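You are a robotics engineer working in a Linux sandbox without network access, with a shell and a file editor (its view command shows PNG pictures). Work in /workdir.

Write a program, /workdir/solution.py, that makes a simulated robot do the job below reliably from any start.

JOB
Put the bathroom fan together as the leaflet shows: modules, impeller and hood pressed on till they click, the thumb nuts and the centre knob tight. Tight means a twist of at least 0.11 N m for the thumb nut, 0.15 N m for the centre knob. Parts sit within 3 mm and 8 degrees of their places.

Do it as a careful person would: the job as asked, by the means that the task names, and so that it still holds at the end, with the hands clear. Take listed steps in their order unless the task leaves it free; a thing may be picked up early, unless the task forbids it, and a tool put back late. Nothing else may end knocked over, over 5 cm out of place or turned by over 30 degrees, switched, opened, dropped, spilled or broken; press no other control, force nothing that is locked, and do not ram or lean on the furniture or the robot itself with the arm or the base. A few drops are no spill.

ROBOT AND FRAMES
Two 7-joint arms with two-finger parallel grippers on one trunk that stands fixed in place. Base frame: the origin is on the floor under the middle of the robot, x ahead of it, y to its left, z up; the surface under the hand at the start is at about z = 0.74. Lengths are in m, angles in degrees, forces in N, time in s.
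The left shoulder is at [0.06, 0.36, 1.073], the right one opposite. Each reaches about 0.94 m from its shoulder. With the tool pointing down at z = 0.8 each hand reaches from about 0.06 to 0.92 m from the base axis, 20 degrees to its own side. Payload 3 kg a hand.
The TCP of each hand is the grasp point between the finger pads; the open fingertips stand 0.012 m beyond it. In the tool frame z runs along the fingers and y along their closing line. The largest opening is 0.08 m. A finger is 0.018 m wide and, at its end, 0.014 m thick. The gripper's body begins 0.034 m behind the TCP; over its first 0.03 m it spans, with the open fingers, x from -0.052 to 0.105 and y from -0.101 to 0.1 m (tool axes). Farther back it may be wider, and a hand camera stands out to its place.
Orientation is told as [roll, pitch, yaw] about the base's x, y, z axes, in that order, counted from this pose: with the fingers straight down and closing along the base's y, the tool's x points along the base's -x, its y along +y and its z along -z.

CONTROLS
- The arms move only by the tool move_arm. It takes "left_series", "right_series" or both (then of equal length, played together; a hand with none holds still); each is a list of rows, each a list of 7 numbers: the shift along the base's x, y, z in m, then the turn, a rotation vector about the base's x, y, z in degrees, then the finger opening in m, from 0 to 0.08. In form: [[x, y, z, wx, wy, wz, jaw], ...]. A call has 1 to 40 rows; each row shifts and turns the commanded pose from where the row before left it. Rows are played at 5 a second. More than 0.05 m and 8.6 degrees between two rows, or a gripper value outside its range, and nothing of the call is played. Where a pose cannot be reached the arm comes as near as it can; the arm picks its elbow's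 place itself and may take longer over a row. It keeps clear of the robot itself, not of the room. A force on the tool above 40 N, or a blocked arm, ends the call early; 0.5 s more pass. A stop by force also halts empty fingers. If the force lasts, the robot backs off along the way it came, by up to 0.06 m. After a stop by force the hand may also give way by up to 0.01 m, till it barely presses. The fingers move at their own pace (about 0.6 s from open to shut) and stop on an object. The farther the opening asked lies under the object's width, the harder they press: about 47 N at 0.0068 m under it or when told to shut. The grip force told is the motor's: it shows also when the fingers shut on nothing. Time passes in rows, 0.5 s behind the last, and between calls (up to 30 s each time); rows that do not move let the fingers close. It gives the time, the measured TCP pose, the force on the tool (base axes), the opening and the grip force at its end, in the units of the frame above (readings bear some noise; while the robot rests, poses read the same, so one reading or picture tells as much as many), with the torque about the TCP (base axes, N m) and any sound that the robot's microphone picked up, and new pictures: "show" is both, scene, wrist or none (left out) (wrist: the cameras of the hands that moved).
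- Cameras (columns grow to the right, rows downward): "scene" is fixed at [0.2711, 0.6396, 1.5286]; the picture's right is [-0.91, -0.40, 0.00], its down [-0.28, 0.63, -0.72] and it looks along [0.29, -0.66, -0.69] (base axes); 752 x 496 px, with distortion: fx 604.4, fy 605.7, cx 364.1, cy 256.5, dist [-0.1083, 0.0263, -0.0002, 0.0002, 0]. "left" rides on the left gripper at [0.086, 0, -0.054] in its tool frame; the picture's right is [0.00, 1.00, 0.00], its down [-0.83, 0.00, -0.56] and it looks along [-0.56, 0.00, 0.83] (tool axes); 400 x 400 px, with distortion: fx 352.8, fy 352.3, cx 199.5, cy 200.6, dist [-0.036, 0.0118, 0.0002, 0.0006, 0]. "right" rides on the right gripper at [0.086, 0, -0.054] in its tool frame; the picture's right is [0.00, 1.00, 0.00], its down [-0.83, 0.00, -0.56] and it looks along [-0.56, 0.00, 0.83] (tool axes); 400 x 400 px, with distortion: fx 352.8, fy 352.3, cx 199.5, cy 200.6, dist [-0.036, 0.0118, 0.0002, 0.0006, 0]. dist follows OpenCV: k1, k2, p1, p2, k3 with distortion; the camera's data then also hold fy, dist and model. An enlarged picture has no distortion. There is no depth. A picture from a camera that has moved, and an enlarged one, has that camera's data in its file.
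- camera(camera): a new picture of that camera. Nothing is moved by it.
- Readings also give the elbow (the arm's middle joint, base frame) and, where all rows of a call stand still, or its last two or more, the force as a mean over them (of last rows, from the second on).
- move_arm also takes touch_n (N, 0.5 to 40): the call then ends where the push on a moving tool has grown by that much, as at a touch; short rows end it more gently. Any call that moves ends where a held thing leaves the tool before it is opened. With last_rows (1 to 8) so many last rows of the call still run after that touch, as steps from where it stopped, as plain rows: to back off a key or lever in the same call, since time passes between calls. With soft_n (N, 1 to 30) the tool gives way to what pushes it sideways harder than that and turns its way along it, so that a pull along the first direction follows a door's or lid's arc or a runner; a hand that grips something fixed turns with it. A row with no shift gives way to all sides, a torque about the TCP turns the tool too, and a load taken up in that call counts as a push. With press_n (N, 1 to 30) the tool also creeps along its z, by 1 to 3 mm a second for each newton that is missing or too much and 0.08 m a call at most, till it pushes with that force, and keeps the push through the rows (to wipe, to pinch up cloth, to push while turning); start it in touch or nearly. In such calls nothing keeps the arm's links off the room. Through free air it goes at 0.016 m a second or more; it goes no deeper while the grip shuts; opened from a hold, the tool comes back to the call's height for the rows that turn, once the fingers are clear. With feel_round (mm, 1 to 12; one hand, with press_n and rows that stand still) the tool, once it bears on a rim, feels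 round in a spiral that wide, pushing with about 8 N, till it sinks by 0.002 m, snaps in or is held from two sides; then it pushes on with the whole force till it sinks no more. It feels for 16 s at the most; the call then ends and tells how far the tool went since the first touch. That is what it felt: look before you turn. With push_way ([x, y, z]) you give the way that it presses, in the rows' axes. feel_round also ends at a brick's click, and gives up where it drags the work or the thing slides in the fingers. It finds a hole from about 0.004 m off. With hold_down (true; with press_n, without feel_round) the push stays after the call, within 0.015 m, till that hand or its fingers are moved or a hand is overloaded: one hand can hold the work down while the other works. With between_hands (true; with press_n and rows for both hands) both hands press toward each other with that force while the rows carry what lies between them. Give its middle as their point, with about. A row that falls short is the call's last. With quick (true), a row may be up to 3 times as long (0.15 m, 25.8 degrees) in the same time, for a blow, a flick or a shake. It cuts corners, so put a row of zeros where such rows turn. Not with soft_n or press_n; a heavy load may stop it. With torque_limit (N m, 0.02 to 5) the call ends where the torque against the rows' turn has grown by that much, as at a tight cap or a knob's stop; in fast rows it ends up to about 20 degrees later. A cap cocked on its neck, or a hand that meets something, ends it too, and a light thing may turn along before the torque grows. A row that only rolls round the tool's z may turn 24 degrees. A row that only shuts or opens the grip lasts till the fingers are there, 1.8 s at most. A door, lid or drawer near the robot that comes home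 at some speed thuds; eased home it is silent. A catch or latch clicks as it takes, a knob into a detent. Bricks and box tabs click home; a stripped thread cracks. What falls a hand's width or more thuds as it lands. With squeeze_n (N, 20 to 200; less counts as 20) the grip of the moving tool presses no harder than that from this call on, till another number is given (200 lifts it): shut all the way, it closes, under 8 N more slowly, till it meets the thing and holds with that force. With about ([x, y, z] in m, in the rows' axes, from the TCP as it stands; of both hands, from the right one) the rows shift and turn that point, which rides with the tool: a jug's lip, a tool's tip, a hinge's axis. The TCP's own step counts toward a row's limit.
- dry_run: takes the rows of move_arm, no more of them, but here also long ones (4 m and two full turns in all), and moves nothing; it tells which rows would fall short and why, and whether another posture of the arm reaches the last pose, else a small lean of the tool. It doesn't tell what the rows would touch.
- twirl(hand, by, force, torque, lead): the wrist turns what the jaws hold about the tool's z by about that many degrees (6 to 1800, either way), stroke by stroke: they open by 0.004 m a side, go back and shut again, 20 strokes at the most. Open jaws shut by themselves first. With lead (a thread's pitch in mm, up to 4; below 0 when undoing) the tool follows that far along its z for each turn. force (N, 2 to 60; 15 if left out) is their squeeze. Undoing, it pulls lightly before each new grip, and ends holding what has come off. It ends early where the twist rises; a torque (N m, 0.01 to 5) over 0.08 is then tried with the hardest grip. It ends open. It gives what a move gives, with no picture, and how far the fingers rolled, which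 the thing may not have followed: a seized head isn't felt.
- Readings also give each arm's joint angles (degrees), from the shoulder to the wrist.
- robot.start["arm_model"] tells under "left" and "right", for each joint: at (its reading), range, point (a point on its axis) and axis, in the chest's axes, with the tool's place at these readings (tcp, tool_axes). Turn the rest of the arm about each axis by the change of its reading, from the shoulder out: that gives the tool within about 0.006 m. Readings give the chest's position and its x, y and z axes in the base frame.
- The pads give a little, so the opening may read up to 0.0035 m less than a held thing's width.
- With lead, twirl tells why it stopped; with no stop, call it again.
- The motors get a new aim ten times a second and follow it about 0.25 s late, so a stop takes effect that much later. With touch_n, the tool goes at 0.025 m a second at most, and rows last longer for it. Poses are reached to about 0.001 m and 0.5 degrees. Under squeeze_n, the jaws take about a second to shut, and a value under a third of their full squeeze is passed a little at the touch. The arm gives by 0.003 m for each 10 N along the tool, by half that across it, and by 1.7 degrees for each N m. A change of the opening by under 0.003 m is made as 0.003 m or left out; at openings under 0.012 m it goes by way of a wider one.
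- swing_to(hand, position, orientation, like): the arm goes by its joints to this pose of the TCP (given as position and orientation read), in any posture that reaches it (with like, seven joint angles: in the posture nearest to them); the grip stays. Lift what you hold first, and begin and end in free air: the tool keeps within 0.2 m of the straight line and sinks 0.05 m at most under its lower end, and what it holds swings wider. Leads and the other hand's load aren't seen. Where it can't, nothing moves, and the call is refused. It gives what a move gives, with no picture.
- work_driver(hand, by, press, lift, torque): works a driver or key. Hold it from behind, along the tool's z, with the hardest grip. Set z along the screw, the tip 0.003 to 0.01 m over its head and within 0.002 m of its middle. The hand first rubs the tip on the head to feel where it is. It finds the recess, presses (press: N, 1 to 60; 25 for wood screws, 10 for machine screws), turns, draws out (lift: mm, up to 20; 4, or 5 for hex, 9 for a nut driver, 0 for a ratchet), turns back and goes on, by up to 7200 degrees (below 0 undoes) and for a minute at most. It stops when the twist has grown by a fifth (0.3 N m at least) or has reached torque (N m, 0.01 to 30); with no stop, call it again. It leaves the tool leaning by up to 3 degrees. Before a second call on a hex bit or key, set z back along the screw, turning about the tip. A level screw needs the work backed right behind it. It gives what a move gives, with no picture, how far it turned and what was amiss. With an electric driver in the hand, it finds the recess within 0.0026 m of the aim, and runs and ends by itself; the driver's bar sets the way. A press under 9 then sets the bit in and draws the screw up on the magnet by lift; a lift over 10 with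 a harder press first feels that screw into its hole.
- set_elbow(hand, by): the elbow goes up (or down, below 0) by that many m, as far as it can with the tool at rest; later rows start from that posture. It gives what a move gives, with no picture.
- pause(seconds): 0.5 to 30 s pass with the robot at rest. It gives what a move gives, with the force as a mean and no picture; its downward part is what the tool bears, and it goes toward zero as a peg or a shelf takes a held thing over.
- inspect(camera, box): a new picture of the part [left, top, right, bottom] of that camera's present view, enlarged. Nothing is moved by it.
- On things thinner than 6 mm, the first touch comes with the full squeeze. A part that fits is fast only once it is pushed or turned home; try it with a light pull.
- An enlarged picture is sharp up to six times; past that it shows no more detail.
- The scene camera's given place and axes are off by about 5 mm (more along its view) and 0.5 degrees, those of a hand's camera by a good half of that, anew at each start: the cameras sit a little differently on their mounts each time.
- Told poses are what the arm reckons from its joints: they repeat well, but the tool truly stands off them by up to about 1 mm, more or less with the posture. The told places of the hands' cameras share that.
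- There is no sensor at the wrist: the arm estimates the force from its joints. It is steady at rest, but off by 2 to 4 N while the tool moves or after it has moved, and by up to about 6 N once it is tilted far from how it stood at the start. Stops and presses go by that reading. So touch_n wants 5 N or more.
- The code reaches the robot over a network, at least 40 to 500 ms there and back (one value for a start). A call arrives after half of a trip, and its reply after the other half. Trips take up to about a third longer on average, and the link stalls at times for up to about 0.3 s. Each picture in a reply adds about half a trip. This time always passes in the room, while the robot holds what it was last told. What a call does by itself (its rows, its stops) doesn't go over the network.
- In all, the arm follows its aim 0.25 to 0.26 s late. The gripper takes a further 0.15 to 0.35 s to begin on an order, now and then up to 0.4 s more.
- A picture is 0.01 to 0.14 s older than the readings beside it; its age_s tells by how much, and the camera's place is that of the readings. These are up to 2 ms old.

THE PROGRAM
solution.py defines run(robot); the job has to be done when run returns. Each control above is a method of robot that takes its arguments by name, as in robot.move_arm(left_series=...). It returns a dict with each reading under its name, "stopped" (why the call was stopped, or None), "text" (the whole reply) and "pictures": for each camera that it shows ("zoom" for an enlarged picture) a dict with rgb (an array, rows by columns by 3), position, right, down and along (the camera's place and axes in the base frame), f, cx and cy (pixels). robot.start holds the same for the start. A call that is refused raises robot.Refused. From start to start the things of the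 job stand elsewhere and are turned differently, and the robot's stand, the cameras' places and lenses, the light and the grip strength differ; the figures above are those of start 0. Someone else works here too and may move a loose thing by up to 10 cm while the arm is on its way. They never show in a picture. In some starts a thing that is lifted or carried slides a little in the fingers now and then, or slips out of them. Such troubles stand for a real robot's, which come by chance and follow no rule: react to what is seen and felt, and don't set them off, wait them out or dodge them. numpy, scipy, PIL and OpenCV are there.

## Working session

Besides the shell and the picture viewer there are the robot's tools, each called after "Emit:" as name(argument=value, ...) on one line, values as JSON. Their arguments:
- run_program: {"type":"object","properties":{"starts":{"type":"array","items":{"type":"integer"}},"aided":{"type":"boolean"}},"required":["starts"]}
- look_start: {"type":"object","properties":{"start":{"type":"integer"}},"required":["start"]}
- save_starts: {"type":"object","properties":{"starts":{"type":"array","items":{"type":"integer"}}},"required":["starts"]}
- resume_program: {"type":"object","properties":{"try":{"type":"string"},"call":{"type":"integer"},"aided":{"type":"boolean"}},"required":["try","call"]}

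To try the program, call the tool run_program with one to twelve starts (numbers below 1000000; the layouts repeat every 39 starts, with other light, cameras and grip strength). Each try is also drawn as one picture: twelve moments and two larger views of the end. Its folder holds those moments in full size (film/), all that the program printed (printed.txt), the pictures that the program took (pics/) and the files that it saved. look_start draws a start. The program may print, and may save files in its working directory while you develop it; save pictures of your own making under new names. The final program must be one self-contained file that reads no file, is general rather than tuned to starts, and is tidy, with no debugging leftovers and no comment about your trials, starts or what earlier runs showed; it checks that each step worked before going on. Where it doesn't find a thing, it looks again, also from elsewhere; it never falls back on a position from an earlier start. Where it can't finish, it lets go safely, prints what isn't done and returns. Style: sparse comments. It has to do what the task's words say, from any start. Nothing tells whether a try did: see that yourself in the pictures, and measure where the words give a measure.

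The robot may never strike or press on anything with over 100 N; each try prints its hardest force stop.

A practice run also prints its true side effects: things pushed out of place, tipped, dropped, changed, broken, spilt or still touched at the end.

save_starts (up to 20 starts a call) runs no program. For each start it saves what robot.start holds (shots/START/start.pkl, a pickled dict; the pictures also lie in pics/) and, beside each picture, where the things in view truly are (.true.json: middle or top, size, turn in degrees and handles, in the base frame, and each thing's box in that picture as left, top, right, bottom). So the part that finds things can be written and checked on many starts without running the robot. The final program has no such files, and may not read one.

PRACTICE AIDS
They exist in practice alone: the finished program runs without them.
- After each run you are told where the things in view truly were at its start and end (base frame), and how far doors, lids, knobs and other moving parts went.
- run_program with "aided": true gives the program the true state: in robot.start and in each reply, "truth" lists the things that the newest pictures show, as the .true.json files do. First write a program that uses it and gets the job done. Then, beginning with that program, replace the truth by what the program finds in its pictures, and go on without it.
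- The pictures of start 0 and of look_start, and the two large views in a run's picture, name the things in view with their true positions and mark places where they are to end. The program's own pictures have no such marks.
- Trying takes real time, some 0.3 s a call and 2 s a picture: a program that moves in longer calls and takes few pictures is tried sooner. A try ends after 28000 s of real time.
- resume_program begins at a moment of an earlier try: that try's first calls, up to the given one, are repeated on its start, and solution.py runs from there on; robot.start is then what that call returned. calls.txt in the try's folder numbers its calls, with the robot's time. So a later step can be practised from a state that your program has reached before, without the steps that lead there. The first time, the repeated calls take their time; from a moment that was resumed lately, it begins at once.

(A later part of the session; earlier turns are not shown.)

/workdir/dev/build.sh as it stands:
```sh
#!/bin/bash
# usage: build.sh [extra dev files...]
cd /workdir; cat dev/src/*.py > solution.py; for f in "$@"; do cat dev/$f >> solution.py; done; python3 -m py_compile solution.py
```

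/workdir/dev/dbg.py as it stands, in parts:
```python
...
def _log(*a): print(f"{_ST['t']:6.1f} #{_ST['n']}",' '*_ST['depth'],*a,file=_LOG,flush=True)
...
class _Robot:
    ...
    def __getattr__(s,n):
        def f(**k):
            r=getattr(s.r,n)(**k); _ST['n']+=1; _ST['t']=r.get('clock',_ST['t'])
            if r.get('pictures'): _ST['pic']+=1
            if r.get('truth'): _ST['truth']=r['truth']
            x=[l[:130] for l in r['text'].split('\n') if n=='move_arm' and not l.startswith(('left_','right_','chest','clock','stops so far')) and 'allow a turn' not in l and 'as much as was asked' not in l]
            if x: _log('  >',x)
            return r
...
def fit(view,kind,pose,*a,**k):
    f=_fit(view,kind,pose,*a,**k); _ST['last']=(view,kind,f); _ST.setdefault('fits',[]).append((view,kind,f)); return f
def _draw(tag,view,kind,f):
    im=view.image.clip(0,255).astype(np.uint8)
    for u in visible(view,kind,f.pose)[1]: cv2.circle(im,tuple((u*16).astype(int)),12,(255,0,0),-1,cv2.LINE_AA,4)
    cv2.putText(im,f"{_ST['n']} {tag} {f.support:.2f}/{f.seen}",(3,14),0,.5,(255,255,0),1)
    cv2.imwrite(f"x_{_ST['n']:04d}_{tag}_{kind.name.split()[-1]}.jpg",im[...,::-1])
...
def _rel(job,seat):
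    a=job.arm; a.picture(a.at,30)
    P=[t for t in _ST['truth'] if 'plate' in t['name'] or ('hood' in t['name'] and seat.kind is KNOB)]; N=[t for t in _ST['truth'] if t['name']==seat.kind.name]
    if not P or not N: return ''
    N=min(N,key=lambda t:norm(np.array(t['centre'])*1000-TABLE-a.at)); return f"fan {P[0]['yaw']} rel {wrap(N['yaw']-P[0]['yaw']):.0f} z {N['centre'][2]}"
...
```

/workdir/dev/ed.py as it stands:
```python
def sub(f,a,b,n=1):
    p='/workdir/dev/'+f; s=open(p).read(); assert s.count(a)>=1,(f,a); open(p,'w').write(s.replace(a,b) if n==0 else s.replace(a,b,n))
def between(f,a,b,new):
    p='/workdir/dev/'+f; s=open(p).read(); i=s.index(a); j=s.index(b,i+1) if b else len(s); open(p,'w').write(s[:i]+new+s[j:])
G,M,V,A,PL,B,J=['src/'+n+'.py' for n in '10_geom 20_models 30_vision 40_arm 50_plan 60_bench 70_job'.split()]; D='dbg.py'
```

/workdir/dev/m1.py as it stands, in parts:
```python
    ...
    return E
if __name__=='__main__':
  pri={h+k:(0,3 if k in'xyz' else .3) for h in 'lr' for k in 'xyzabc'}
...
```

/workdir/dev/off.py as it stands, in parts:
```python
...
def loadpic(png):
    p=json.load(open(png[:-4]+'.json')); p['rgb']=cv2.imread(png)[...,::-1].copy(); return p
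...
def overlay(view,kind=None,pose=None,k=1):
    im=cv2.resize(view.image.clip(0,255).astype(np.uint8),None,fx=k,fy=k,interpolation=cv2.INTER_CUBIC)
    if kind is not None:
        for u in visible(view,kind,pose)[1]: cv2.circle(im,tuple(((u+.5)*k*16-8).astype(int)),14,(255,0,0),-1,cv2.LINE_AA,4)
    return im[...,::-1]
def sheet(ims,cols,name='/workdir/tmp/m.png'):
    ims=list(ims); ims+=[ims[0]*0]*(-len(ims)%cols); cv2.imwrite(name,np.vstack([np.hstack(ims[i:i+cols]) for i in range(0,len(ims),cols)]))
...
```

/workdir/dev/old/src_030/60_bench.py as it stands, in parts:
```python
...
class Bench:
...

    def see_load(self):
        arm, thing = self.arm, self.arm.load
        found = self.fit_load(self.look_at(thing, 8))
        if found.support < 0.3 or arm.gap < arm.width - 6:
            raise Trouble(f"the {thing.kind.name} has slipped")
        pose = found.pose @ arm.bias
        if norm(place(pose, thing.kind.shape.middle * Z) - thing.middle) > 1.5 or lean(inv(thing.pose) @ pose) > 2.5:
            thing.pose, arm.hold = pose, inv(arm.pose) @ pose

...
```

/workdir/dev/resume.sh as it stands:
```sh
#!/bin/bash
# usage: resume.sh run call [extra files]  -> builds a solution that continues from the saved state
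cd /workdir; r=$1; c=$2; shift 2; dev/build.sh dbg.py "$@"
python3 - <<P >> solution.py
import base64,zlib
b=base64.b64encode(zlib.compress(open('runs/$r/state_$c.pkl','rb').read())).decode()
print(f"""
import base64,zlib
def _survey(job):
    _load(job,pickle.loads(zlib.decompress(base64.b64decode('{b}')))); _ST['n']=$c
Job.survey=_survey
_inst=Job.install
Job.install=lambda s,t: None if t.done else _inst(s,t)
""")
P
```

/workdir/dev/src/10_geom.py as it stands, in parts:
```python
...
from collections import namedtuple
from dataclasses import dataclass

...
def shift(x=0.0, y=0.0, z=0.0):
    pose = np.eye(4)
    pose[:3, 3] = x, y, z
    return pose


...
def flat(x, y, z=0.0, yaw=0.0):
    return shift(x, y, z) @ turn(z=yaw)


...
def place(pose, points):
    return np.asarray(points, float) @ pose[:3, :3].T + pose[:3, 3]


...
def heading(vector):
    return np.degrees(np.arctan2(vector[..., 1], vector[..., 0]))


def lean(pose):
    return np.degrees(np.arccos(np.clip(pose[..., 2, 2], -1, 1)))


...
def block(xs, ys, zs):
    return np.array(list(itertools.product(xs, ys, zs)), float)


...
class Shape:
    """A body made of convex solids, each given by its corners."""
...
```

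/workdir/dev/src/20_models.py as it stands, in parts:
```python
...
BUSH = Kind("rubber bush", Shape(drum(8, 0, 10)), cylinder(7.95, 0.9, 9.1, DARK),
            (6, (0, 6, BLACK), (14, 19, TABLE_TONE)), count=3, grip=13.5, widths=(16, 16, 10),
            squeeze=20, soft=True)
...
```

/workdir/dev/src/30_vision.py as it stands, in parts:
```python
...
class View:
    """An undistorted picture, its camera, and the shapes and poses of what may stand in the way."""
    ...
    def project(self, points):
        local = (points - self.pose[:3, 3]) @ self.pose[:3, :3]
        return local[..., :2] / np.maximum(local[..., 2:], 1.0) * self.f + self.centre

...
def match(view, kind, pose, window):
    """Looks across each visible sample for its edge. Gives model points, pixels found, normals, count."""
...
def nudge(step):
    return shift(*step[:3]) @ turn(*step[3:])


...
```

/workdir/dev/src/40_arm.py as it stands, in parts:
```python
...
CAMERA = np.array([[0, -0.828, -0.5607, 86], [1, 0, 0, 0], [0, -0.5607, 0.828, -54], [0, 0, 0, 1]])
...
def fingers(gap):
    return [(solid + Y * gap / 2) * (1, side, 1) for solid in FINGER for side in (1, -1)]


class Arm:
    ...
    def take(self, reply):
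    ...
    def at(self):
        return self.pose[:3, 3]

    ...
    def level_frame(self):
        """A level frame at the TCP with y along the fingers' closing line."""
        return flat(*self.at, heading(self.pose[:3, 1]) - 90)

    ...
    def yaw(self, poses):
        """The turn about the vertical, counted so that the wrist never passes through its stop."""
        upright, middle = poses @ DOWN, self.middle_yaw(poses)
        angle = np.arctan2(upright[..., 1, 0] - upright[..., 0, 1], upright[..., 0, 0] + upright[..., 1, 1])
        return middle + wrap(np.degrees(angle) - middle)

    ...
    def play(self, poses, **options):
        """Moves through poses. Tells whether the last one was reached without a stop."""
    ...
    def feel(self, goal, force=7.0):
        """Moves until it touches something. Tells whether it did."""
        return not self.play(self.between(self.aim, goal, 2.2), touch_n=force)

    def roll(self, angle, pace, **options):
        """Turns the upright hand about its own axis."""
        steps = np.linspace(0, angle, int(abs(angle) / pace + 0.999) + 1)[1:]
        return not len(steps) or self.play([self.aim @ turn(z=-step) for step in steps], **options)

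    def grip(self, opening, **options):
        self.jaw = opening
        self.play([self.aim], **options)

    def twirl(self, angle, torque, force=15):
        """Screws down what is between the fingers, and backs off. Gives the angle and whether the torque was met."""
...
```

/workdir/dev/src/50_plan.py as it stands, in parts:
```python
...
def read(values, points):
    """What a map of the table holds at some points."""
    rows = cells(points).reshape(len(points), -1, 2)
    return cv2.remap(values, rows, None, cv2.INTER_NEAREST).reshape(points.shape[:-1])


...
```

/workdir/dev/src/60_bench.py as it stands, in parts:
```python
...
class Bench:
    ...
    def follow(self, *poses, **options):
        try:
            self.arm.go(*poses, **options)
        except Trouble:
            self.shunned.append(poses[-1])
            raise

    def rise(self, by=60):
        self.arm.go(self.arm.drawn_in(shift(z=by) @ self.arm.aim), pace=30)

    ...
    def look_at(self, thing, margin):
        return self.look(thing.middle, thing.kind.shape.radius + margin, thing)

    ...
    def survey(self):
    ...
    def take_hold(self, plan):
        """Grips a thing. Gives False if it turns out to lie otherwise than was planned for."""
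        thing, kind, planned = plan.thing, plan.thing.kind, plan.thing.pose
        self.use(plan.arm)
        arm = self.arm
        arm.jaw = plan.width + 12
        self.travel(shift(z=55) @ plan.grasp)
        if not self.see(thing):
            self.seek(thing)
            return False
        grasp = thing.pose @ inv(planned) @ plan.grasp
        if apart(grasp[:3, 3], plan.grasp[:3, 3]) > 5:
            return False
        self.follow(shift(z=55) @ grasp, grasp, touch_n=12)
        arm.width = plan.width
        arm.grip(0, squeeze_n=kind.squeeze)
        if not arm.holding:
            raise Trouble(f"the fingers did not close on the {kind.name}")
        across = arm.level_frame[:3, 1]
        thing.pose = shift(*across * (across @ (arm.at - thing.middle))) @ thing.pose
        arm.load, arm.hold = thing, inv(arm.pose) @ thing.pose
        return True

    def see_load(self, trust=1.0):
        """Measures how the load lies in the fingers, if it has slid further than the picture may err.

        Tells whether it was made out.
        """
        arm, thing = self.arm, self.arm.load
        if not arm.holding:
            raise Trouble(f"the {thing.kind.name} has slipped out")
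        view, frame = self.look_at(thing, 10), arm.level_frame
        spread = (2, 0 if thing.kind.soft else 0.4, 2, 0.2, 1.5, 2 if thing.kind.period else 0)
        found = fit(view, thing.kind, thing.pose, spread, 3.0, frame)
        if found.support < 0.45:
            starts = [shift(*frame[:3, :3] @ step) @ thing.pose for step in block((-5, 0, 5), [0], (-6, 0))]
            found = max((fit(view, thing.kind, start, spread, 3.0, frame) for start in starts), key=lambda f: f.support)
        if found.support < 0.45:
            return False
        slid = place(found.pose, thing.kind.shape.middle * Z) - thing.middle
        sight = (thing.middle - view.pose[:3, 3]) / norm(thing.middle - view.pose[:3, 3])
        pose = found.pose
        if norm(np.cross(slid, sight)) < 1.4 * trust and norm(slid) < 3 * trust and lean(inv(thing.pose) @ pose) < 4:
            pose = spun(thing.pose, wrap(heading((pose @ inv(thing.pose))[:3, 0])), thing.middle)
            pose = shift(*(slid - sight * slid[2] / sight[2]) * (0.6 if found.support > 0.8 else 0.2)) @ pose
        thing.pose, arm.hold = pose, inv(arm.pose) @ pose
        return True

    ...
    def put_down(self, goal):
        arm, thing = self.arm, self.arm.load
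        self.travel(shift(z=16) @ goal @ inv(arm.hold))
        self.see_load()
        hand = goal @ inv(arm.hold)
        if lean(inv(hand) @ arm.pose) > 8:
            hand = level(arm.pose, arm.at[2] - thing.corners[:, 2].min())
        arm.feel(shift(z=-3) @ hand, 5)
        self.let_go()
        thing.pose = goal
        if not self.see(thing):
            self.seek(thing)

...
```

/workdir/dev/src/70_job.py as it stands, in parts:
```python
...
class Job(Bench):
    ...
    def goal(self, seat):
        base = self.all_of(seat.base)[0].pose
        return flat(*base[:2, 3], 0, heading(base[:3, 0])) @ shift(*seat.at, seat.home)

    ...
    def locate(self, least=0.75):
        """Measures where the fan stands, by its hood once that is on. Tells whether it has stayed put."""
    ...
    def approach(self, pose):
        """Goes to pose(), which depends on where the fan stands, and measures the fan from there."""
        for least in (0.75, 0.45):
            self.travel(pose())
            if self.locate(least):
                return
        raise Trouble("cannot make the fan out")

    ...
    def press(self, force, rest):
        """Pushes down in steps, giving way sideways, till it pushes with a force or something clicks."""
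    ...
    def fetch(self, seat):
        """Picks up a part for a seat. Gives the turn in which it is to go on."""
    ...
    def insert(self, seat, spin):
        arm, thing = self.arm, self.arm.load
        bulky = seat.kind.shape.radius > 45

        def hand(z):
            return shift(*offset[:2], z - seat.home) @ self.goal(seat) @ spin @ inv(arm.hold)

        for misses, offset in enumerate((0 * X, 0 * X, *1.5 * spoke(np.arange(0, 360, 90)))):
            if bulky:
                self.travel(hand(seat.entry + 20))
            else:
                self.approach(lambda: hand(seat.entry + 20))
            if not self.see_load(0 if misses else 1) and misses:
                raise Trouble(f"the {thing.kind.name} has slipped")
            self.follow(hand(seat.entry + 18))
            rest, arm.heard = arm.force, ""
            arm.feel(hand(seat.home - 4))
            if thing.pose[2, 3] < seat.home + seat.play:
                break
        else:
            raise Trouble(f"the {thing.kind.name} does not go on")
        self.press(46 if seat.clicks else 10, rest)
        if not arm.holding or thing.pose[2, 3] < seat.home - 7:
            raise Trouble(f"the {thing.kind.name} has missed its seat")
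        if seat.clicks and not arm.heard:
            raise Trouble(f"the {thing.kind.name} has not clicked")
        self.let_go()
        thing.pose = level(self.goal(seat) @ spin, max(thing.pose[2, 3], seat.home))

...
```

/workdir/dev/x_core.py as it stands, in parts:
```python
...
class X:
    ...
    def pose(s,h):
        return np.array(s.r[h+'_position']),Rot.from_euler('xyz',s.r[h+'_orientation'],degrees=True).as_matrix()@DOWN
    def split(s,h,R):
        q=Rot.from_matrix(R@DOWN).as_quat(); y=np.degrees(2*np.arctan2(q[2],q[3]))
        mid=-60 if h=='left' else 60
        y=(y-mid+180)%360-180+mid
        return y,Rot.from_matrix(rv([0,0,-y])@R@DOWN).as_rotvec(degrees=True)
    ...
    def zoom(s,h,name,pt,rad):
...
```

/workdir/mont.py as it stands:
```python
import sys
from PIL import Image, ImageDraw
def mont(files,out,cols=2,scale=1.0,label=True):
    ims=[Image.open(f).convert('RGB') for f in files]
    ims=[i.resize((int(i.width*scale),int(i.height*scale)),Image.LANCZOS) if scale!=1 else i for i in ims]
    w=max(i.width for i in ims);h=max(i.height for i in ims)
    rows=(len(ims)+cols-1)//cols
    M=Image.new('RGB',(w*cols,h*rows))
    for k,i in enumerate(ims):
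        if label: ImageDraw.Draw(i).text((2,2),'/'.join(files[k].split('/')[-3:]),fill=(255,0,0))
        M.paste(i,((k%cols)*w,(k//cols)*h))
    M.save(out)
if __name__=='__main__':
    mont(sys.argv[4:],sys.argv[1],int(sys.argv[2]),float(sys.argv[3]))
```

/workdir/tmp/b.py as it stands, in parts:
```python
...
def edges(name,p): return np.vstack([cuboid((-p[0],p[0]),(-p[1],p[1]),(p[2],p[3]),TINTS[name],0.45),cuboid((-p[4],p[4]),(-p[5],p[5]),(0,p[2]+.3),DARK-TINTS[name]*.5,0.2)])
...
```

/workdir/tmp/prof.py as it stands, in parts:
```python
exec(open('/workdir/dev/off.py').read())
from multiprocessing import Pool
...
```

```bash
cd /workdir && grep "install\|feel\|!!\|twirl\|tighten\|  >\|locate False\|take_hold True" runs/032_start8/log.txt | cut -c1-190 | head -90
```

```text
  88.2 #66  install ======== rubber bush
 102.4 #71   take_hold True hold [ 0.3  0.  13.4] gap 12.9 J[ 22  28 -14 140  28  14 -68]
 113.7 #76    feel True z 23.3 part 9.9 F[-0.9  1.2 -0.3] gap 14.3
 120.1 #85  install ======== rubber bush
 130.3 #89   take_hold True hold [-0.6 -0.  13.4] gap 13.3 J[ 20  35 -16 125  25  22 -67]
 142.1 #94    feel True z 23.4 part 10.0 F[-1.9  0.3  1.3] gap 15.0
 147.6 #102  install ======== rubber bush
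 162.8 #107   take_hold True hold [-8.6 -0.1 14.8] gap 13.6 J[   2   79    6   49  -19   20 -162]
 170.0 #110    feel True z 16.5 part -0.6 F[-1.   0.8  1.5] gap 13.3
 190.0 #119   take_hold True hold [-0.7 -0.  13.3] gap 13.6 J[ 10  54  33  97 -40  42   3]
 200.0 #124    feel True z 23.3 part 10.0 F[-1.4 -0.5 -0.3] gap 15.0
 205.3 #132  install ======== motor
 235.4 #146   take_hold True hold [ 3.1 -0.  28.5] gap 40.9 J[ 45  67 -36  70  45  52 -49]
 244.3 #150    feel True z 36.8 part 8.1 F[ 0.   1.  -0.7] gap 40.9
 251.1 #159  install ======== thumb nut
 259.9 #163   take_hold True hold [-0.5 -0.  13.6] gap 18.5 J[ 72  42 -30 119  42  30 -70]
 267.6 #168    feel True z 41.4 part 27.8 F[-2.2  1.3  1.6] gap 17.8
 352.6 #182   twirl (800, 0.06) (711.0, False) [671.  -43.9  66.8] y60 None 
 419.9 #188   twirl (800, 0.06) (800.0, False) [669.8 -46.7  65.7] y72 None 
 480.8 #194   twirl (800, 0.06) (650.0, True) [667.2 -47.8  64. ] y74  
 484.9 #198   tighten fan 0.0 rel 34 z 0.769
 493.5 #208   tighten fan 1.0 rel 31 z 0.769 tcp 38.3 
 508.0 #211   twirl (10, 0.13, 50) (0.0, True) [665.9 -47.7  62.9] y79  
 509.0 #214  install ======== thumb nut
 525.2 #219   take_hold True hold [-0.2  0.  14. ] gap 18.9 J[ 147  -58 -131  105  -61   47  -12]
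 528.3 #220      > ['left hand out of reach, approached as far as the arm can: row 12 (row 12: joint 1 at its end (1 is at the shoulder); short by 0.00']
 528.3 #220    !! insert the left hand was stopped: out of reach
 528.3 #220   !! install the left hand was stopped: out of reach
 534.9 #224    feel True z 14.0 part -0.0 F[-0.1  0.2  0.3] gap 18.9
 538.0 #228  install ======== thumb nut
 554.7 #233   take_hold True hold [ 0.   0.  13.7] gap 17.8 J[ 24  46  17 104 -23  33 -25]
 562.7 #238    feel True z 41.3 part 27.6 F[-0.6  1.9 -0.5] gap 17.8
 635.3 #251   twirl (800, 0.06) (800.0, False) [ 617.2 -132.    66. ] y67 None 
 701.5 #257   twirl (800, 0.06) (800.0, False) [ 615.4 -132.1   64.9] y66 None 
 769.0 #263   twirl (800, 0.06) (545.0, True) [ 615.3 -132.8   63.9] y75  
 773.0 #267   tighten fan 0.0 rel 165 z 0.769
 781.2 #276   tighten fan 0.0 rel 160 z 0.769 tcp 37.8 
 796.1 #279   twirl (10, 0.13, 50) (1.0, True) [ 614.  -131.5   63.1] y75  
 797.2 #282  install ======== thumb nut
 812.1 #287   take_hold True hold [ 4.8 -0.  15.1] gap 18.9 J[ 116  -82 -112  119  -97   52   16]
 815.9 #288      > ['left hand out of reach, approached as far as the arm can: row 15 (row 15: joint 1, 2 at its end (1 is at the shoulder); short by 0']
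 815.9 #288    !! insert the left hand was stopped: out of reach
 815.9 #288   !! install the left hand was stopped: out of reach
 823.0 #292    feel True z 15.4 part -0.4 F[-0.8  1.  -0.6] gap 18.9
 826.4 #296  install ======== thumb nut
 842.5 #301   take_hold True hold [-0.7 -0.  14.9] gap 18.9 J[ 23  45  19 105 -25  34 -32]
 851.3 #306    feel True z 42.3 part 27.4 F[-0.2  0.5  1.2] gap 18.9
 925.0 #320   twirl (800, 0.06) (800.0, False) [ 708.5 -132.8   66.8] y64 None 
1000.4 #326   twirl (800, 0.06) (800.0, False) [ 707.1 -133.2   65.2] y63 None 
1058.8 #332   twirl (800, 0.06) (559.0, True) [ 706.4 -133.6   64.1] y76  
1063.2 #336   tighten fan -1.0 rel 23 z 0.769
1071.5 #345   tighten fan -1.0 rel 16 z 0.769 tcp 38.3 
1078.5 #348   twirl (10, 0.13, 50) (10.0, False) [ 705.7 -133.1   62.9] y70 None 
1082.6 #352   tighten fan -1.0 rel 15 z 0.769
1089.8 #360   tighten fan -1.0 rel 7 z 0.769 tcp 38.9 
1097.2 #363   twirl (10, 0.13, 50) (10.0, False) [ 705.5 -132.8   63.7] y71 None 
1101.3 #367   tighten fan -11.0 rel 7 z 0.769
1109.0 #376   tighten fan -11.0 rel 4 z 0.769 tcp 38.9 
1116.2 #379   twirl (10, 0.13, 50) (10.0, False) [ 705.9 -131.8   64.3] y71 None 
1116.2 #379   !! install the thumb nut does not get tight
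1118.5 #381  install ======== thumb nut
1136.8 #387   twirl (800, 0.06) (2.0, True) [ 705.  -132.6   64.1] y72  
1140.9 #391   tighten fan -16.0 rel 5 z 0.769
1148.0 #399   tighten fan -16.0 rel 0 z 0.769 tcp 38.1 
1162.9 #402   twirl (10, 0.13, 50) (10.0, False) [ 703.7 -131.5   63. ] y69 None 
1168.2 #406   locate False J[ -1   4  17 120  -1  57 -44]
1174.5 #410   tighten fan -35.0 rel -1 z 0.769
1182.7 #419   tighten fan -36.0 rel 0 z 0.769 tcp 38.5 
1190.0 #422   twirl (10, 0.13, 50) (10.0, False) [ 703.5 -132.1   63.9] y70 None 
1194.0 #426   tighten fan -45.0 rel 0 z 0.769
1202.6 #436   tighten fan -45.0 rel -5 z 0.769 tcp 38.8 
1209.6 #439   twirl (10, 0.13, 50) (10.0, False) [ 701.7 -131.3   63.8] y71 None 
1209.6 #439   !! install the thumb nut does not get tight
1212.1 #441  install ======== thumb nut
    self.install(seat)
  File "solution.py", line 1296, in install
```

```bash
cd /workdir && cat dev/off.py | head -40; ls runs/032_start1/pics | sed -n '1,6p;30,36p'; python3 -c "
import json,glob
f=sorted(glob.glob('runs/032_start1/pics/*zoom*.json'))[30]; print(f,open(f).read()[:700])"; sed -n 68,73p runs/032_start1/calls.txt; grep -n "calibrate" runs/032_start1/log.txt; sed -n '/#19[0-9] /p' runs/032_start8/log.txt | cut -c1-150
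```

```text
import sys,glob,json,pickle,os,time
import numpy as np, cv2
np.set_printoptions(suppress=True,precision=2,linewidth=200)
for f in sorted(glob.glob('/workdir/dev/src/*.py')): exec(compile(open(f).read(),f,'exec'))
BYNAME={k.name:k for k in KINDS}
def loadpic(png):
    p=json.load(open(png[:-4]+'.json')); p['rgb']=cv2.imread(png)[...,::-1].copy(); return p
def fmt(p): return f"{np.round(p[:3,3],2)} yaw {heading(p[:3,0]):.2f} lean {lean(p):.2f}"
def overlay(view,kind=None,pose=None,k=1):
    im=cv2.resize(view.image.clip(0,255).astype(np.uint8),None,fx=k,fy=k,interpolation=cv2.INTER_CUBIC)
    if kind is not None:
        for u in visible(view,kind,pose)[1]: cv2.circle(im,tuple(((u+.5)*k*16-8).astype(int)),14,(255,0,0),-1,cv2.LINE_AA,4)
    return im[...,::-1]
def sheet(ims,cols,name='/workdir/tmp/m.png'):
    ims=list(ims); ims+=[ims[0]*0]*(-len(ims)%cols); cv2.imwrite(name,np.vstack([np.hstack(ims[i:i+cols]) for i in range(0,len(ims),cols)]))
def fingers0(gap): return Shape(*[(c+Y*gap/2)*(1,s,1) for s in(1,-1) for c in (block((-11,11),(-1.5,16.5),(-7,14)),block((-12.5,12.5),(5,28),(-35,-5)))])
def mkview(d,pose=None,gap=80):
    v=View.__new__(View); v.__dict__.update(d); v.rgb=cv2.imdecode(d['rgb'],1); v.image=cv2.GaussianBlur(v.rgb.astype(np.float32),(0,0),0.8); v.blockers=[(fingers0(gap),pose)] if pose is not None else []; return v
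def survey(s):
    out=pickle.load(open(glob.glob(f'/workdir/runs/*_start{s}/survey.pkl')[-1],'rb'))
    for r in out: r['wide']=mkview(r['wide'],r['pose']); r['zooms']=[(t,mkview(z,r['pose'])) for t,z in r['zooms']]
    return out
TRUTH=pickle.load(open('/workdir/truth.pkl','rb'))
def tname(t): return t['name'].replace('fan ','')
def tpose(t):
    c=np.array(t['centre'])*1000; P=flat(c[0],c[1],0,t['yaw'])
    if 'motor' in t['name']: P=P@shift(y=-14)
    if 'module' in t['name']: P=P@shift(z=11)@turn(x=90)@shift(z=-18)
    return P
000_left.json
000_left.png
000_right.json
000_right.png
000_scene.json
000_scene.png
033_zoom.png
034_zoom.json
034_zoom.png
035_zoom.json
035_zoom.png
036_zoom.json
036_zoom.png
runs/032_start1/pics/056_zoom.json {"position": [0.5884, 0.0603, 1.2439], "right": [0.001, 1.0, 0.0001], "down": [0.9388, -0.0009, 0.3445], "along": [0.3445, -0.0002, -0.9388], "f": 345.4, "cx": 199.7, "cy": 200.6, "age_s": 0.044}
68 103.0 s move_arm
69 106.4 s move_arm
70 106.5 s inspect
71 106.8 s inspect
72 107.7 s move_arm
73 113.3 s move_arm
5:  21.4 #13  calibrate right [1.1 1.7 3.4] [-0.13, -0.05, -0.06] [607.7  10.1   0. ] y72 l0 err[-0.3  1.1  0.5] tilt0
6:  51.2 #24  calibrate left [-0.7  2.6 -0.6] [-0.24, 0.06, 0.07] [607.7   8.9   0. ] y72 l0 err[-0.3 -0.1  0.5] tilt0
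 421.6 #190    see back plate 0.97/132 [ 667.3 -101.5    0. ] y-0 l0 err[-0.7  0.5  0.5] tilt0
 421.6 #190   locate True J[ 14  44  15  94 -14  44 -37]
 480.8 #194   twirl (800, 0.06) (650.0, True) [667.2 -47.8  64. ] y74  
 482.4 #196    see back plate 0.97/134 [ 666.6 -102.1    0. ] y0 l0 err[-0.4  0.9  0.5] tilt0
 482.4 #196   locate True J[ 14  44  15  94 -15  44 -36]
 484.9 #198   tighten fan 0.0 rel 34 z 0.769
```

```bash
cd /workdir && cat > tmp/oval.py <<'P'
exec(open('/workdir/dev/off.py').read())
from dataclasses import replace
def pics(run):
    calls=[l.split() for l in open(f'/workdir/runs/{run}/calls.txt') if l.split()[0].isdigit()]
    ins=[int(c[0]) for c in calls if c[3]=='inspect']; fs=sorted(glob.glob(f'/workdir/runs/{run}/pics/*zoom.png')); assert len(ins)==len(fs),(len(ins),len(fs)); return dict(zip(ins,fs))
def loads(run,word):
    P=pics(run); L=open(f'/workdir/runs/{run}/log.txt').read().split('\n'); M={}
    for l in L:
        if m:=re.search(r'calibrate (\w+) \[(.*?)\] \[(.*?)\]',l): M[m[1]]=nudge(np.array([*map(float,m[2].split()),*map(float,m[3].split(','))]))
        if m:=re.search(r'take_hold .* ([lr])\[',l): side={'l':'left','r':'right'}[m[1]]
        if (m:=re.search(r'#(\d+) .*ERR '+word+r'.*hold \[(.*?)\] gap (\S+)',l)):
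            v=View(loadpic(P[int(m[1])]),M[side],[]); hand=v.told@inv(CAMERA); gap=float(m[3]); v.blockers=[(Shape(*fingers(gap)),hand)]
            yield int(m[1]),v,hand,np.array([*map(float,m[2].split())]),gap
if __name__=='__main__':
  ims=[]
  for run in ('032_start1','032_start8'):
    for n,v,hand,hold,gap in loads(run,'bush'):
        fr=flat(*hand[:3,3],heading(hand[:3,1])-90); p0=flat(*place(hand,hold),heading(hand[:3,1])-90); best=[]
        for sx in (1,1.03,1.06,1.1):
            for sy in (.76,.8,.84,.88,.92):
                e=BUSH.edges.copy(); e[:,:2]*=(sx,sy,1); K=replace(BUSH,edges=e)
                f=fit(v,K,p0,(2,1,0.3,0,0,0),3,fr); pts,px,nr,_=match(v,K,f.pose,3); r=np.mean(np.minimum(np.abs(np.sum((v.project(place(f.pose,pts))-px)*nr,1)),3))
                best.append((r,sx,sy,f,K))
        r,sx,sy,f,K=min(best,key=lambda b:b[0]); print(run[-1],n,gap,f'{r:.2f}',sx,sy,f'{f.support:.2f}',(inv(hand)@f.pose)[:3,3]-hold); ims.append(overlay(v,K,f.pose))
  sheet(ims[:4]+ims[-2:],3)
P
python3 tmp/oval.py
```

```text
1 71 12.9 0.53 1.03 0.8 1.00 [-0.74 -0.06  0.09]
1 87 12.2 0.37 1 0.8 1.00 [-0.15 -0.19 -0.23]
1 103 12.8 0.29 1 0.8 1.00 [ 0.23 -0.19 -0.12]
1 108 12.8 0.25 1 0.8 1.00 [ 0.75 -0.19 -0.05]
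1 113 12.8 0.24 1 0.8 1.00 [ 0.68 -0.12  0.04]
1 118 12.8 0.25 1.1 0.88 0.50 [-0.37 -0.22 -0.  ]
1 123 12.8 0.30 1 0.8 1.00 [ 0.93 -0.13  0.04]
1 128 12.8 0.30 1.1 0.84 0.54 [ 1.38 -0.13  0.07]
1 133 12.8 0.24 1.1 0.88 0.51 [-0.52 -0.18 -0.02]
1 145 12.6 0.38 1.1 0.88 0.50 [-0.42 -0.14  0.01]
8 74 12.9 0.39 1.06 0.88 0.49 [-0.5   0.25  0.31]
8 92 13.3 0.41 1.1 0.88 0.50 [ 0.02  0.28 -0.01]
8 109 13.3 0.33 1.1 0.92 0.54 [-0.09  0.39 -0.05]
8 122 13.3 0.47 1.06 0.88 1.00 [-1.66  0.07  0.05]
```

```bash
cd /workdir && sed -n '/#96 /,/#110 /p' runs/032_start1/log.txt | cut -c1-150; sed -n '/#138 /,/#147 /p' runs/032_start1/log.txt | cut -c1-150
python3 - <<'P'
exec(open('/workdir/dev/ed.py').read())
between(B,"        view, frame = self.look_at(thing, 10), arm.level_frame","        if found.support < 0.45:\n            return False",'''        view, frame, kind = self.look_at(thing, 10), arm.level_frame, thing.kind
        if kind.soft:
            kind = replace(kind, edges=kind.edges * [[(1, arm.gap / arm.width, 1)] * 2 + [(1, 1, 1)] * 4])
        spread = (2, 0.4, 2, 0.2, 1.5, 2 if kind.period else 0)
        found = fit(view, kind, thing.pose, spread, 3.0, frame)
        if found.support < 0.6:
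            starts = [shift(*frame[:3, :3] @ step) @ thing.pose for step in block((-5, 0, 5), [0], (-6, 0))]
            found = max((fit(view, kind, start, spread, 3.0, frame) for start in starts), key=lambda f: f.support)
''')
sub(G,"from dataclasses import dataclass","from dataclasses import dataclass, replace")
sub(B,'''        arm.load, arm.hold = thing, inv(arm.pose) @ thing.pose
        return True''','''        if kind.soft and lean(thing.pose) < 45:
            thing.pose = flat(*thing.pose[:3, 3], heading(across) - 90)
        arm.load, arm.hold = thing, inv(arm.pose) @ thing.pose
        return True''')
P
cat > dev/t8.py <<'P'

def run(robot):
    job=Job(_Robot(robot)); job.survey(); seat=job.seats[2]
    try:
        spin=job.fetch(seat); arm=job.arm; thing=arm.load; F=None
        for o in [(0,0),(0,-1),(0,1),(1,0),(-1,0),(0,-2),(0,2),(2,0),(-2,0),(0,0),(0,-.5),(0,.5)]:
            hand=lambda z: shift(*(arm.level_frame[:3,:3]@(*o,0))[:2],z-seat.home)@job.goal(seat)@spin@inv(arm.hold)
            job.approach(lambda:hand(seat.entry+20)); job.see_load()
            job.follow(hand(seat.entry+18)); rest=arm.force
            arm.feel(hand(seat.entry-9))
            R=arm.level_frame[:3,:3]; e=(thing.pose[:3,3]-job.goal(seat)[:3,3])@R
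            v=job.look_at(thing,14); cv2.imwrite(f"c_{_ST['n']}.jpg",v.image[...,::-1])
            job.locate(0.3); e2=(thing.pose[:3,3]-job.goal(seat)[:3,3])@R
            _log('SCAN',o,'at',e,'after',e2,'z',round(thing.pose[2,3],1),'gap',round(arm.gap,1),'F',(arm.force-rest)@R)
            job.rise(20)
    except BaseException: _log(traceback.format_exc())
P
dev/resume.sh 032_start1 96 t8.py
```

```text
 144.4 #96   check rubber bush 0.98/54 [619.5 -45.3  10. ] y-33 l0 err[-0.5 -0.3  0. ] tilt0
 144.4 #96  install ======== rubber bush
 144.4 #96   take_hold rubber bush l[570.2 237.9  13.5] y-40 t0 cost 1
 148.6 #98    see rubber bush 1.00/58 [570.5 238.2  -0. ] y0 l0 err[-0.5  0.2 -0. ] tilt0
 153.8 #100   take_hold True hold [-0.2 -0.  13.8] gap 12.8 J[ 34  34 -17 129  26  21 -45]
 153.8 #100   insert l[648.1  46.1  23.8] y-87 t0
 156.9 #102     see back plate 0.99/138 [607.4   8.5   0. ] y72 l0 err[-0.6  0.5  0.5] tilt0
 156.9 #102    locate True J[ 37  41 -10 100  10  40 -65]
 156.9 #103    see_load rubber bush 0.64/28 [648.1  46.2  58.2] y-47 l0 err[0.1 1.3 1.2] tilt0
 156.9 #103    see_load True ERR bush prior[-0.7  0.8  0.6] raw[-0.7  0.8  1.2] used[-0.6  0.8  0.6] hold [-0.4 -0.  13.8] gap 12.8
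 161.1 #105    feel True z 50.8 part 37.0 F[-1.8 -0.6  1.3] gap 12.8
 162.7 #107     see back plate 0.99/139 [607.9   8.3   0. ] y72 l0 err[-1.1  0.3  0.5] tilt0
 162.7 #107    locate True J[ 37  41 -10  99  10  40 -66]
 162.7 #108    see_load rubber bush 0.61/28 [648.3  45.3  57.5] y-48 l0 err[0.2 0.3 0.5] tilt0
 162.7 #108    see_load True ERR bush prior[-0.4  1.4  0.3] raw[0.  1.4 0.5] used[0.  1.4 0.5] hold [-0.8 -0.  13.6] gap 12.8
 167.0 #110    feel True z 50.1 part 36.5 F[-1.3 -0.1  1.9] gap 12.8
 200.2 #138    see rubber bush 1.00/58 [659.7 169.6  -0. ] y-30 l0 err[-0.3  0.6 -0. ] tilt0
 200.2 #138  install ======== rubber bush
 200.2 #138   take_hold rubber bush l[659.7 169.6  13.5] y-70 t0 cost 0
 202.6 #140    see rubber bush 1.00/58 [659.8 169.5  -0. ] y-30 l0 err[-0.2  0.5 -0. ] tilt0
 208.0 #142   take_hold True hold [ 0.3  0.  13.4] gap 12.6 J[ 27  43  -9 106  12  31 -60]
 208.0 #142   insert l[649.5  44.3  23.4] y-73 t0
 210.4 #144     see back plate 1.00/159 [609.1   7.4   0. ] y72 l0 err[-0.9  0.4  0.5] tilt0
 210.4 #144    locate True J[ 37  42 -10  98  10  41 -51]
 210.4 #145    see_load rubber bush 0.61/28 [649.2  43.8  57.4] y-33 l1 err[ 0.2 -0.1  0.4] tilt0
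 210.4 #145    see_load True ERR bush prior[0.4 0.9 0.3] raw[0.9 0.9 0.4] used[0.5 0.9 0.3] hold [ 0.1  0.  13.4] gap 12.6
 217.2 #147    feel True z 23.2 part 9.8 F[-0.7  1.   3. ] gap 14.8
```

Emit:
resume_program(try="032_start1", call=96, aided=true)

```text
start 1: the program ran to its end; ended at 244 s after 102 calls; force stops 0; side effects: wr bush0 is still touched; picture: runs/033_start1/film.png
truly, at the start (base frame, m): fan back plate middle [0.608, 0.009, 0.758], turned 72.0 degrees; rubber bush middle [0.571, 0.238, 0.745], turned 106.0 degrees; rubber bush middle [0.695, 0.255, 0.745], turned 137.0 degrees; rubber bush middle [0.625, 0.406, 0.745], turned -114.0 degrees; fan motor middle [0.809, 0.123, 0.769], turned -81.0 degrees; capacitor middle [0.671, 0.354, 0.757], turned 121.0 degrees; filter mat middle [0.739, -0.454, 0.748], turned -48.0 degrees; front disc middle [0.53, -0.227, 0.748], turned -84.0 degrees; thumb nut middle [0.621, 0.303, 0.746], turned -171.0 degrees; thumb nut middle [0.772, 0.307, 0.746], turned 26.0 degrees; thumb nut middle [0.905, 0.323, 0.746], turned -16.0 degrees; impeller middle [0.758, 0.422, 0.753], turned 4.0 degrees; timer module middle [0.517, 0.236, 0.751], turned -75.0 degrees; humidity module middle [0.789, 0.254, 0.751], turned 162.0 degrees; fan hood middle [0.759, -0.242, 0.801], turned -88.0 degrees; centre knob middle [0.518, -0.353, 0.749], turned 11.0 degrees
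truly, at the end (base frame, m): fan back plate middle [0.608, 0.008, 0.758], turned 73.0 degrees; rubber bush middle [0.649, 0.045, 0.802], turned 100.0 degrees; rubber bush middle [0.555, 0.025, 0.755], turned 135.0 degrees; rubber bush middle [0.62, -0.046, 0.755], turned -138.0 degrees; fan motor middle [0.809, 0.123, 0.769], turned -81.0 degrees; capacitor middle [0.671, 0.354, 0.757], turned 121.0 degrees; filter mat middle [0.739, -0.454, 0.748], turned -48.0 degrees; front disc middle [0.53, -0.227, 0.748], turned -84.0 degrees; thumb nut middle [0.621, 0.303, 0.746], turned -171.0 degrees; thumb nut middle [0.772, 0.307, 0.746], turned 26.0 degrees; thumb nut middle [0.905, 0.323, 0.746], turned -16.0 degrees; impeller middle [0.758, 0.422, 0.753], turned 4.0 degrees; timer module middle [0.517, 0.236, 0.751], turned -75.0 degrees; humidity module middle [0.789, 0.254, 0.751], turned 162.0 degrees; fan hood middle [0.759, -0.242, 0.801], turned -88.0 degrees; centre knob middle [0.518, -0.353, 0.749], turned 11.0 degrees
[ WARN:0@93.552] global loadsave.cpp:1063 imwrite_ Unsupported depth image for selected encoder is fallbacked to CV_8U.
```

```bash
cd /workdir; d=$(ls -d runs/*_start1 | tail -1); grep "SCAN\|ERR\|Error\|take_hold" $d/log.txt | cut -c1-170; python3 mont.py tmp/m.png 4 0.75 $d/c_*.jpg
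```

```text
   0.0 #96  take_hold rubber bush l[570.2 237.9  13.5] y-40 t0 cost 1
 154.2 #100  take_hold True hold [-0.3 -0.  13.9] gap 12.8 J[ 34  34 -17 129  26  21 -45]
 157.2 #103  see_load True ERR bush prior[ 0.4 -0.7 -0.1] raw[-1.1 -0.8  1.3] used[ 0.5 -0.8 -0.1] hold [-0.4 -0.1 13.9] gap 12.8
 162.6 #107  SCAN (0, 0) at [-0.   0.5 17.9] after [-0.1  0.6 17.9] z 27.9 gap 15.0 F [ 1.2 -0.4  0.1]
 165.6 #111  see_load True ERR bush prior[ 0.2  0.3 -0.4] raw[-1.9  0.1  1.4] used[ 0.3  0.2 -0.4] hold [-0.6 -0.2 13.9] gap 15.0
 170.1 #115  SCAN (0, -1) at [ 0.3 -0.9 17.5] after [ 0.3 -0.8 17.5] z 27.5 gap 15.0 F [ 1.4  1.3 -1.2]
 173.0 #119  see_load True ERR bush prior[ 1.3  1.1 -0.5] raw[-1.   0.9  1.1] used[ 1.2  1.  -0.5] hold [-0.4 -0.3 13.9] gap 15.0
 177.5 #123  SCAN (0, 1) at [ 0.1  0.6 18. ] after [-0.1  0.5 18. ] z 28.0 gap 15.0 F [0.2 0.5 2.1]
 180.4 #127  see_load True ERR bush prior[ 0.4  0.6 -0. ] raw[-1.5  0.6  1.7] used[ 0.5  0.6 -0. ] hold [-0.6 -0.3 13.9] gap 15.0
 185.0 #131  SCAN (1, 0) at [ 1.2 -0.7 17.8] after [ 1.  -0.4 17.8] z 27.8 gap 15.0 F [ 0.2  1.2 -0.8]
 187.9 #135  see_load True ERR bush prior[-0.6  0.   0.1] raw[-2.6 -0.1  1.8] used[-0.5 -0.   0.1] hold [-0.7 -0.3 13.9] gap 15.0
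 192.3 #139  SCAN (-1, 0) at [-1.3 -0.1 17.6] after [-0.1 -0.4 17.6] z 27.6 gap 15.0 F [ 0.3  0.1 -0.5]
 195.2 #143  see_load True ERR bush prior[ 1.1  1.  -0.3] raw[-1.2  1.   1.3] used[ 1.   1.  -0.3] hold [-0.7 -0.3 13.9] gap 15.0
 199.5 #147  SCAN (0, -2) at [ 0.7 -1.8 26.7] after [ 0.5 -2.1 26.7] z 36.7 gap 15.0 F [-0.1 -1.3  0.3]
 202.5 #151  see_load True ERR bush prior[ 0.2  0.2 -0.2] raw[-2.1  0.3  1.4] used[ 0.1  0.3 -0.2] hold [-0.5 -0.3 13.9] gap 15.0
 206.8 #155  SCAN (0, 2) at [ 0.4  2.1 26.7] after [ 0.3  1.9 26.7] z 36.7 gap 15.0 F [ 1.6 -0.6  0. ]
 209.7 #159  see_load True ERR bush prior[ 1.  -0.1 -0.4] raw[-1.2 -0.2  1.3] used[ 1.1 -0.1 -0.4] hold [-0.6 -0.3 13.9] gap 15.0
 213.9 #163  SCAN (2, 0) at [ 1.7 -0.5 26.2] after [ 1.2 -0.7 26.2] z 36.2 gap 15.0 F [-1.7  0.7  0.1]
 216.8 #167  see_load True ERR bush prior[ 0.9 -0.4 -0. ] raw[-1.4 -0.4  1.7] used[ 0.9 -0.4 -0. ] hold [-0.6 -0.2 13.9] gap 15.0
 220.8 #171  SCAN (-2, 0) at [-1.9 -0.  26.7] after [-2.1 -0.2 26.7] z 36.7 gap 15.0 F [ 1.4 -0.9  0.2]
 223.7 #175  see_load True ERR bush prior[ 0.5 -0.3 -0.6] raw[-1.5 -0.5  1.3] used[ 0.8 -0.4 -0.6] hold [-0.9 -0.3 13.9] gap 15.0
 228.2 #179  SCAN (0, 0) at [ 0.5  0.2 17.3] after [ 1.   0.3 17.3] z 27.3 gap 15.0 F [ 0.5  0.1 -0.2]
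 231.1 #183  see_load True ERR bush prior[ 1.1  0.2 -0.8] raw[-1.6  0.2  0.8] used[-1.6  0.2  0.8] hold [ 1.9 -0.3 12.3] gap 15.0
 235.2 #187  SCAN (0, -0.5) at [ 0.1 -0.5 28.2] after [-0.6 -0.7 28.2] z 38.2 gap 15.0 F [-0.9 -1.5 -0.5]
 238.0 #191  see_load True ERR bush prior[-2.   0.2  0.8] raw[-2.1  0.4  1.3] used[-1.7  0.3  0.8] hold [ 1.6 -0.1 12.3] gap 15.0
 242.2 #195  SCAN (0, 0.5) at [ 0.6  0.9 28. ] after [ 0.2  0.9 28. ] z 38.0 gap 15.0 F [1.4 0.6 0.8]
```

```bash
cd /workdir && python3 - <<'P'
exec(open('/workdir/dev/ed.py').read())
sub(B,"[[(1, arm.gap / arm.width, 1)] * 2 + [(1, 1, 1)] * 4]","[[(1.04, arm.gap / arm.width, 1)] * 2 + [(1, 1, 1)] * 4]")
sub(B,"def see_load(self, trust=1.0):","def see_load(self):")
sub(B,"< 1.4 * trust and norm(slid) < 3 * trust and","< 1.6 and norm(slid) < 4 and")
sub(J,"self.see_load(0 if misses else 1)","self.see_load()")
sub(D,"            if r.get('truth'):","            _ST['r']=r\n            if r.get('truth'):")
P
cat > dev/t9.py <<'P'

def run(robot):
    job=Job(_Robot(robot)); job.survey(); seat=job.seats[4]; arm=job.arm=job.arms[1]
    arm.aim=arm.pose; arm.jaw=29; arm.width=20
    def S(tag):
        r=_ST['r']; _log('T',tag,'yaw',round(arm.yaw(arm.pose),1),'tq',r['right_wrist_torque'],'Fz',round(arm.force[2],1),'gap',round(arm.gap,1),'gf',r['right_finger_force'],'z',round(arm.at[2],1),_rel(job,seat))
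    try:
        arm.play([arm.aim]); S('start')
        for k in range(3): arm.roll(-4,4); S('free')
        rest=arm.force
        arm.grip(0,squeeze_n=200); S('grip')
        job.press(16,rest); S('press')
        for k in range(8): arm.roll(-4,4); S('roll')
        arm.play([arm.pose]); S('relax')
        arm.grip(29); S('open')
        for k in range(2): arm.roll(-4,4); S('free')
        for tq in (0.13,0.2):
            r=arm.robot.twirl(hand='right',by=10,torque=tq,force=50); arm.take(r); arm.aim=arm.pose; arm.jaw=arm.gap; _log([l for l in r['text'].split('\n') if not l.startswith(('left_','right_','chest'))]); S('twirl')
    except BaseException: _log(traceback.format_exc())
P
dev/resume.sh 032_start8 159 t9.py
```

```text
(no output)
```

Emit:
resume_program(try="032_start8", call=197, aided=true)

```text
start 8: the program ran to its end; ended at 525 s after 45 calls; force stops 0; side effects: none; picture: runs/034_start8/film.png
truly, at the start (base frame, m): fan back plate middle [0.671, -0.103, 0.758], turned 0.0 degrees; rubber bush middle [0.603, 0.353, 0.745], turned -43.0 degrees; rubber bush middle [0.526, 0.339, 0.745], turned -34.0 degrees; rubber bush middle [0.922, 0.278, 0.745], turned 142.0 degrees; fan motor middle [0.695, 0.103, 0.769], turned 30.0 degrees; capacitor middle [0.509, 0.21, 0.757], turned 10.0 degrees; filter mat middle [0.846, -0.538, 0.748], turned 83.0 degrees; front disc middle [0.544, -0.31, 0.748], turned -83.0 degrees; thumb nut middle [0.501, 0.006, 0.746], turned 24.0 degrees; thumb nut middle [0.627, 0.273, 0.746], turned 52.0 degrees; thumb nut middle [0.662, 0.221, 0.746], turned -158.0 degrees; impeller middle [0.729, 0.382, 0.753], turned -93.0 degrees; timer module middle [0.562, 0.154, 0.751], turned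 78.0 degrees; humidity module middle [0.618, 0.438, 0.751], turned -63.0 degrees; fan hood middle [0.739, -0.345, 0.801], turned -85.0 degrees; centre knob middle [0.658, -0.548, 0.749], turned 114.0 degrees
truly, at the end (base frame, m): fan back plate middle [0.641, -0.097, 0.758], turned -28.0 degrees; rubber bush middle [0.586, -0.098, 0.755], turned -55.0 degrees; rubber bush middle [0.667, -0.048, 0.755], turned -91.0 degrees; rubber bush middle [0.67, -0.143, 0.755], turned 146.0 degrees; fan motor middle [0.648, -0.083, 0.777], turned -27.0 degrees; capacitor middle [0.509, 0.21, 0.757], turned 10.0 degrees; filter mat middle [0.846, -0.538, 0.748], turned 83.0 degrees; front disc middle [0.544, -0.31, 0.748], turned -83.0 degrees; thumb nut middle [0.667, -0.048, 0.769], turned -19.0 degrees; thumb nut middle [0.627, 0.273, 0.746], turned 52.0 degrees; thumb nut middle [0.662, 0.221, 0.746], turned -158.0 degrees; impeller middle [0.729, 0.382, 0.753], turned -93.0 degrees; timer module middle [0.562, 0.154, 0.751], turned 78.0 degrees; humidity module middle [0.618, 0.438, 0.751], turned -63.0 degrees; fan hood middle [0.739, -0.345, 0.801], turned -85.0 degrees; centre knob middle [0.658, -0.548, 0.749], turned 114.0 degrees
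```

```bash
cd /workdir; d=$(ls -d runs/*_start8 | tail -1); cut -c1-330 $d/log.txt
```

```text
 486.1 #161  T start yaw 72.4 tq [-0.17, -0.22, 0.24] Fz -0.4 gap 30.1 gf 0.1 z 39.4 fan 0.0 rel 34 z 0.769
 487.2 #163  T free yaw 68.2 tq [-0.3, 0.14, 0.11] Fz -1.5 gap 30.1 gf 0.0 z 39.2 fan 0.0 rel 34 z 0.769
 488.2 #165  T free yaw 64.3 tq [-0.03, 0.05, 0.19] Fz -1.8 gap 30.1 gf 0.0 z 39.1 fan 0.0 rel 34 z 0.769
 489.2 #167  T free yaw 60.1 tq [-0.11, 0.07, 0.28] Fz -0.6 gap 30.1 gf 0.0 z 39.0 fan 0.0 rel 34 z 0.769
 490.6 #169  T grip yaw 60.1 tq [-0.13, 0.18, 0.21] Fz 0.4 gap 17.8 gf 44.9 z 39.1 fan 1.0 rel 33 z 0.769
 494.1 #173  press z 39.1 part 0.0 F[ 0.2 -0.8 14.5] gap 17.8 
 494.1 #174  T press yaw 60.0 tq [-0.15, 0.22, 0.16] Fz 13.9 gap 17.8 gf 44.8 z 39.1 fan 1.0 rel 33 z 0.769
 495.1 #176  T roll yaw 56.4 tq [-0.05, 0.09, 0.33] Fz 14.6 gap 17.8 gf 45.1 z 38.9 fan 1.0 rel 32 z 0.769
 496.1 #178  T roll yaw 52.5 tq [-0.25, 0.14, 0.41] Fz 15.3 gap 17.8 gf 44.6 z 38.8 fan 1.0 rel 28 z 0.769
 497.1 #180  T roll yaw 48.6 tq [-0.13, 0.04, 0.46] Fz 14.6 gap 17.8 gf 45.4 z 38.7 fan 1.0 rel 25 z 0.769
 498.1 #182  T roll yaw 44.9 tq [-0.06, -0.12, 0.39] Fz 12.8 gap 17.8 gf 44.8 z 38.5 fan 1.0 rel 22 z 0.769
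 499.1 #184  T roll yaw 40.6 tq [-0.27, 0.2, 0.37] Fz 11.1 gap 17.8 gf 45.2 z 38.4 fan 1.0 rel 18 z 0.769
 500.1 #186  T roll yaw 36.9 tq [-0.16, 0.13, 0.5] Fz 12.4 gap 17.8 gf 44.4 z 38.4 fan 1.0 rel 15 z 0.769
 501.1 #188  T roll yaw 32.7 tq [-0.09, 0.11, 0.54] Fz 13.5 gap 17.8 gf 45.2 z 38.3 fan 1.0 rel 11 z 0.769
 502.1 #190  T roll yaw 29.2 tq [-0.12, 0.16, 0.63] Fz 13.2 gap 17.8 gf 44.7 z 38.2 fan 1.0 rel 8 z 0.769
 503.1 #192  T relax yaw 29.1 tq [-0.31, 0.09, 0.17] Fz 0.9 gap 17.8 gf 44.8 z 38.2 fan 0.0 rel 9 z 0.769
 504.2 #194  T open yaw 29.1 tq [-0.23, 0.12, 0.22] Fz 0.3 gap 28.7 gf 0.1 z 38.2 fan 0.0 rel 9 z 0.769
 505.2 #196  T free yaw 24.9 tq [-0.28, 0.1, 0.22] Fz 0.4 gap 28.7 gf 0.0 z 38.1 fan 0.0 rel 9 z 0.769
 506.2 #198  T free yaw 21.0 tq [-0.2, 0.12, 0.27] Fz -1.3 gap 28.7 gf 0.1 z 38.3 fan 0.0 rel 9 z 0.769
 519.4 #199  ['clock: 519.4', 'fingers rolled: 10.0', 'strokes: 2']
 519.4 #200  T twirl yaw 11.8 tq [-0.21, 0.05, 0.1] Fz -1.4 gap 29.7 gf 0.1 z 38.3 fan -17.0 rel 8 z 0.769
 524.5 #201  ['clock: 524.5', 'fingers rolled: 10.0', 'strokes: 1']
 524.5 #202  T twirl yaw 1.7 tq [-0.06, -0.07, 0.14] Fz -2.3 gap 28.7 gf 0.0 z 38.2 fan -28.0 rel 9 z 0.769
```

```bash
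cd /workdir && sed -n '/#198 /,/#211 /p' runs/032_start8/log.txt | cut -c1-150; sed -i "s/for k in range(3): arm.roll(-4,4); S('free')/pass/; s/for tq in (0.13,0.2)/for tq in ()/; s/for k in range(2): arm.roll(-4,4); S('free')/pass/" dev/t9.py; dev/resume.sh 032_start8 159 t9.py
```

```text
 484.9 #198   tighten fan 0.0 rel 34 z 0.769
 490.3 #204    press z 39.3 part 0.0 F[-1.4 -0.6 15.5] gap 18.9 
 493.5 #208   tighten fan 1.0 rel 31 z 0.769 tcp 38.3 
 508.0 #211   twirl (10, 0.13, 50) (0.0, True) [665.9 -47.7  62.9] y79  
```

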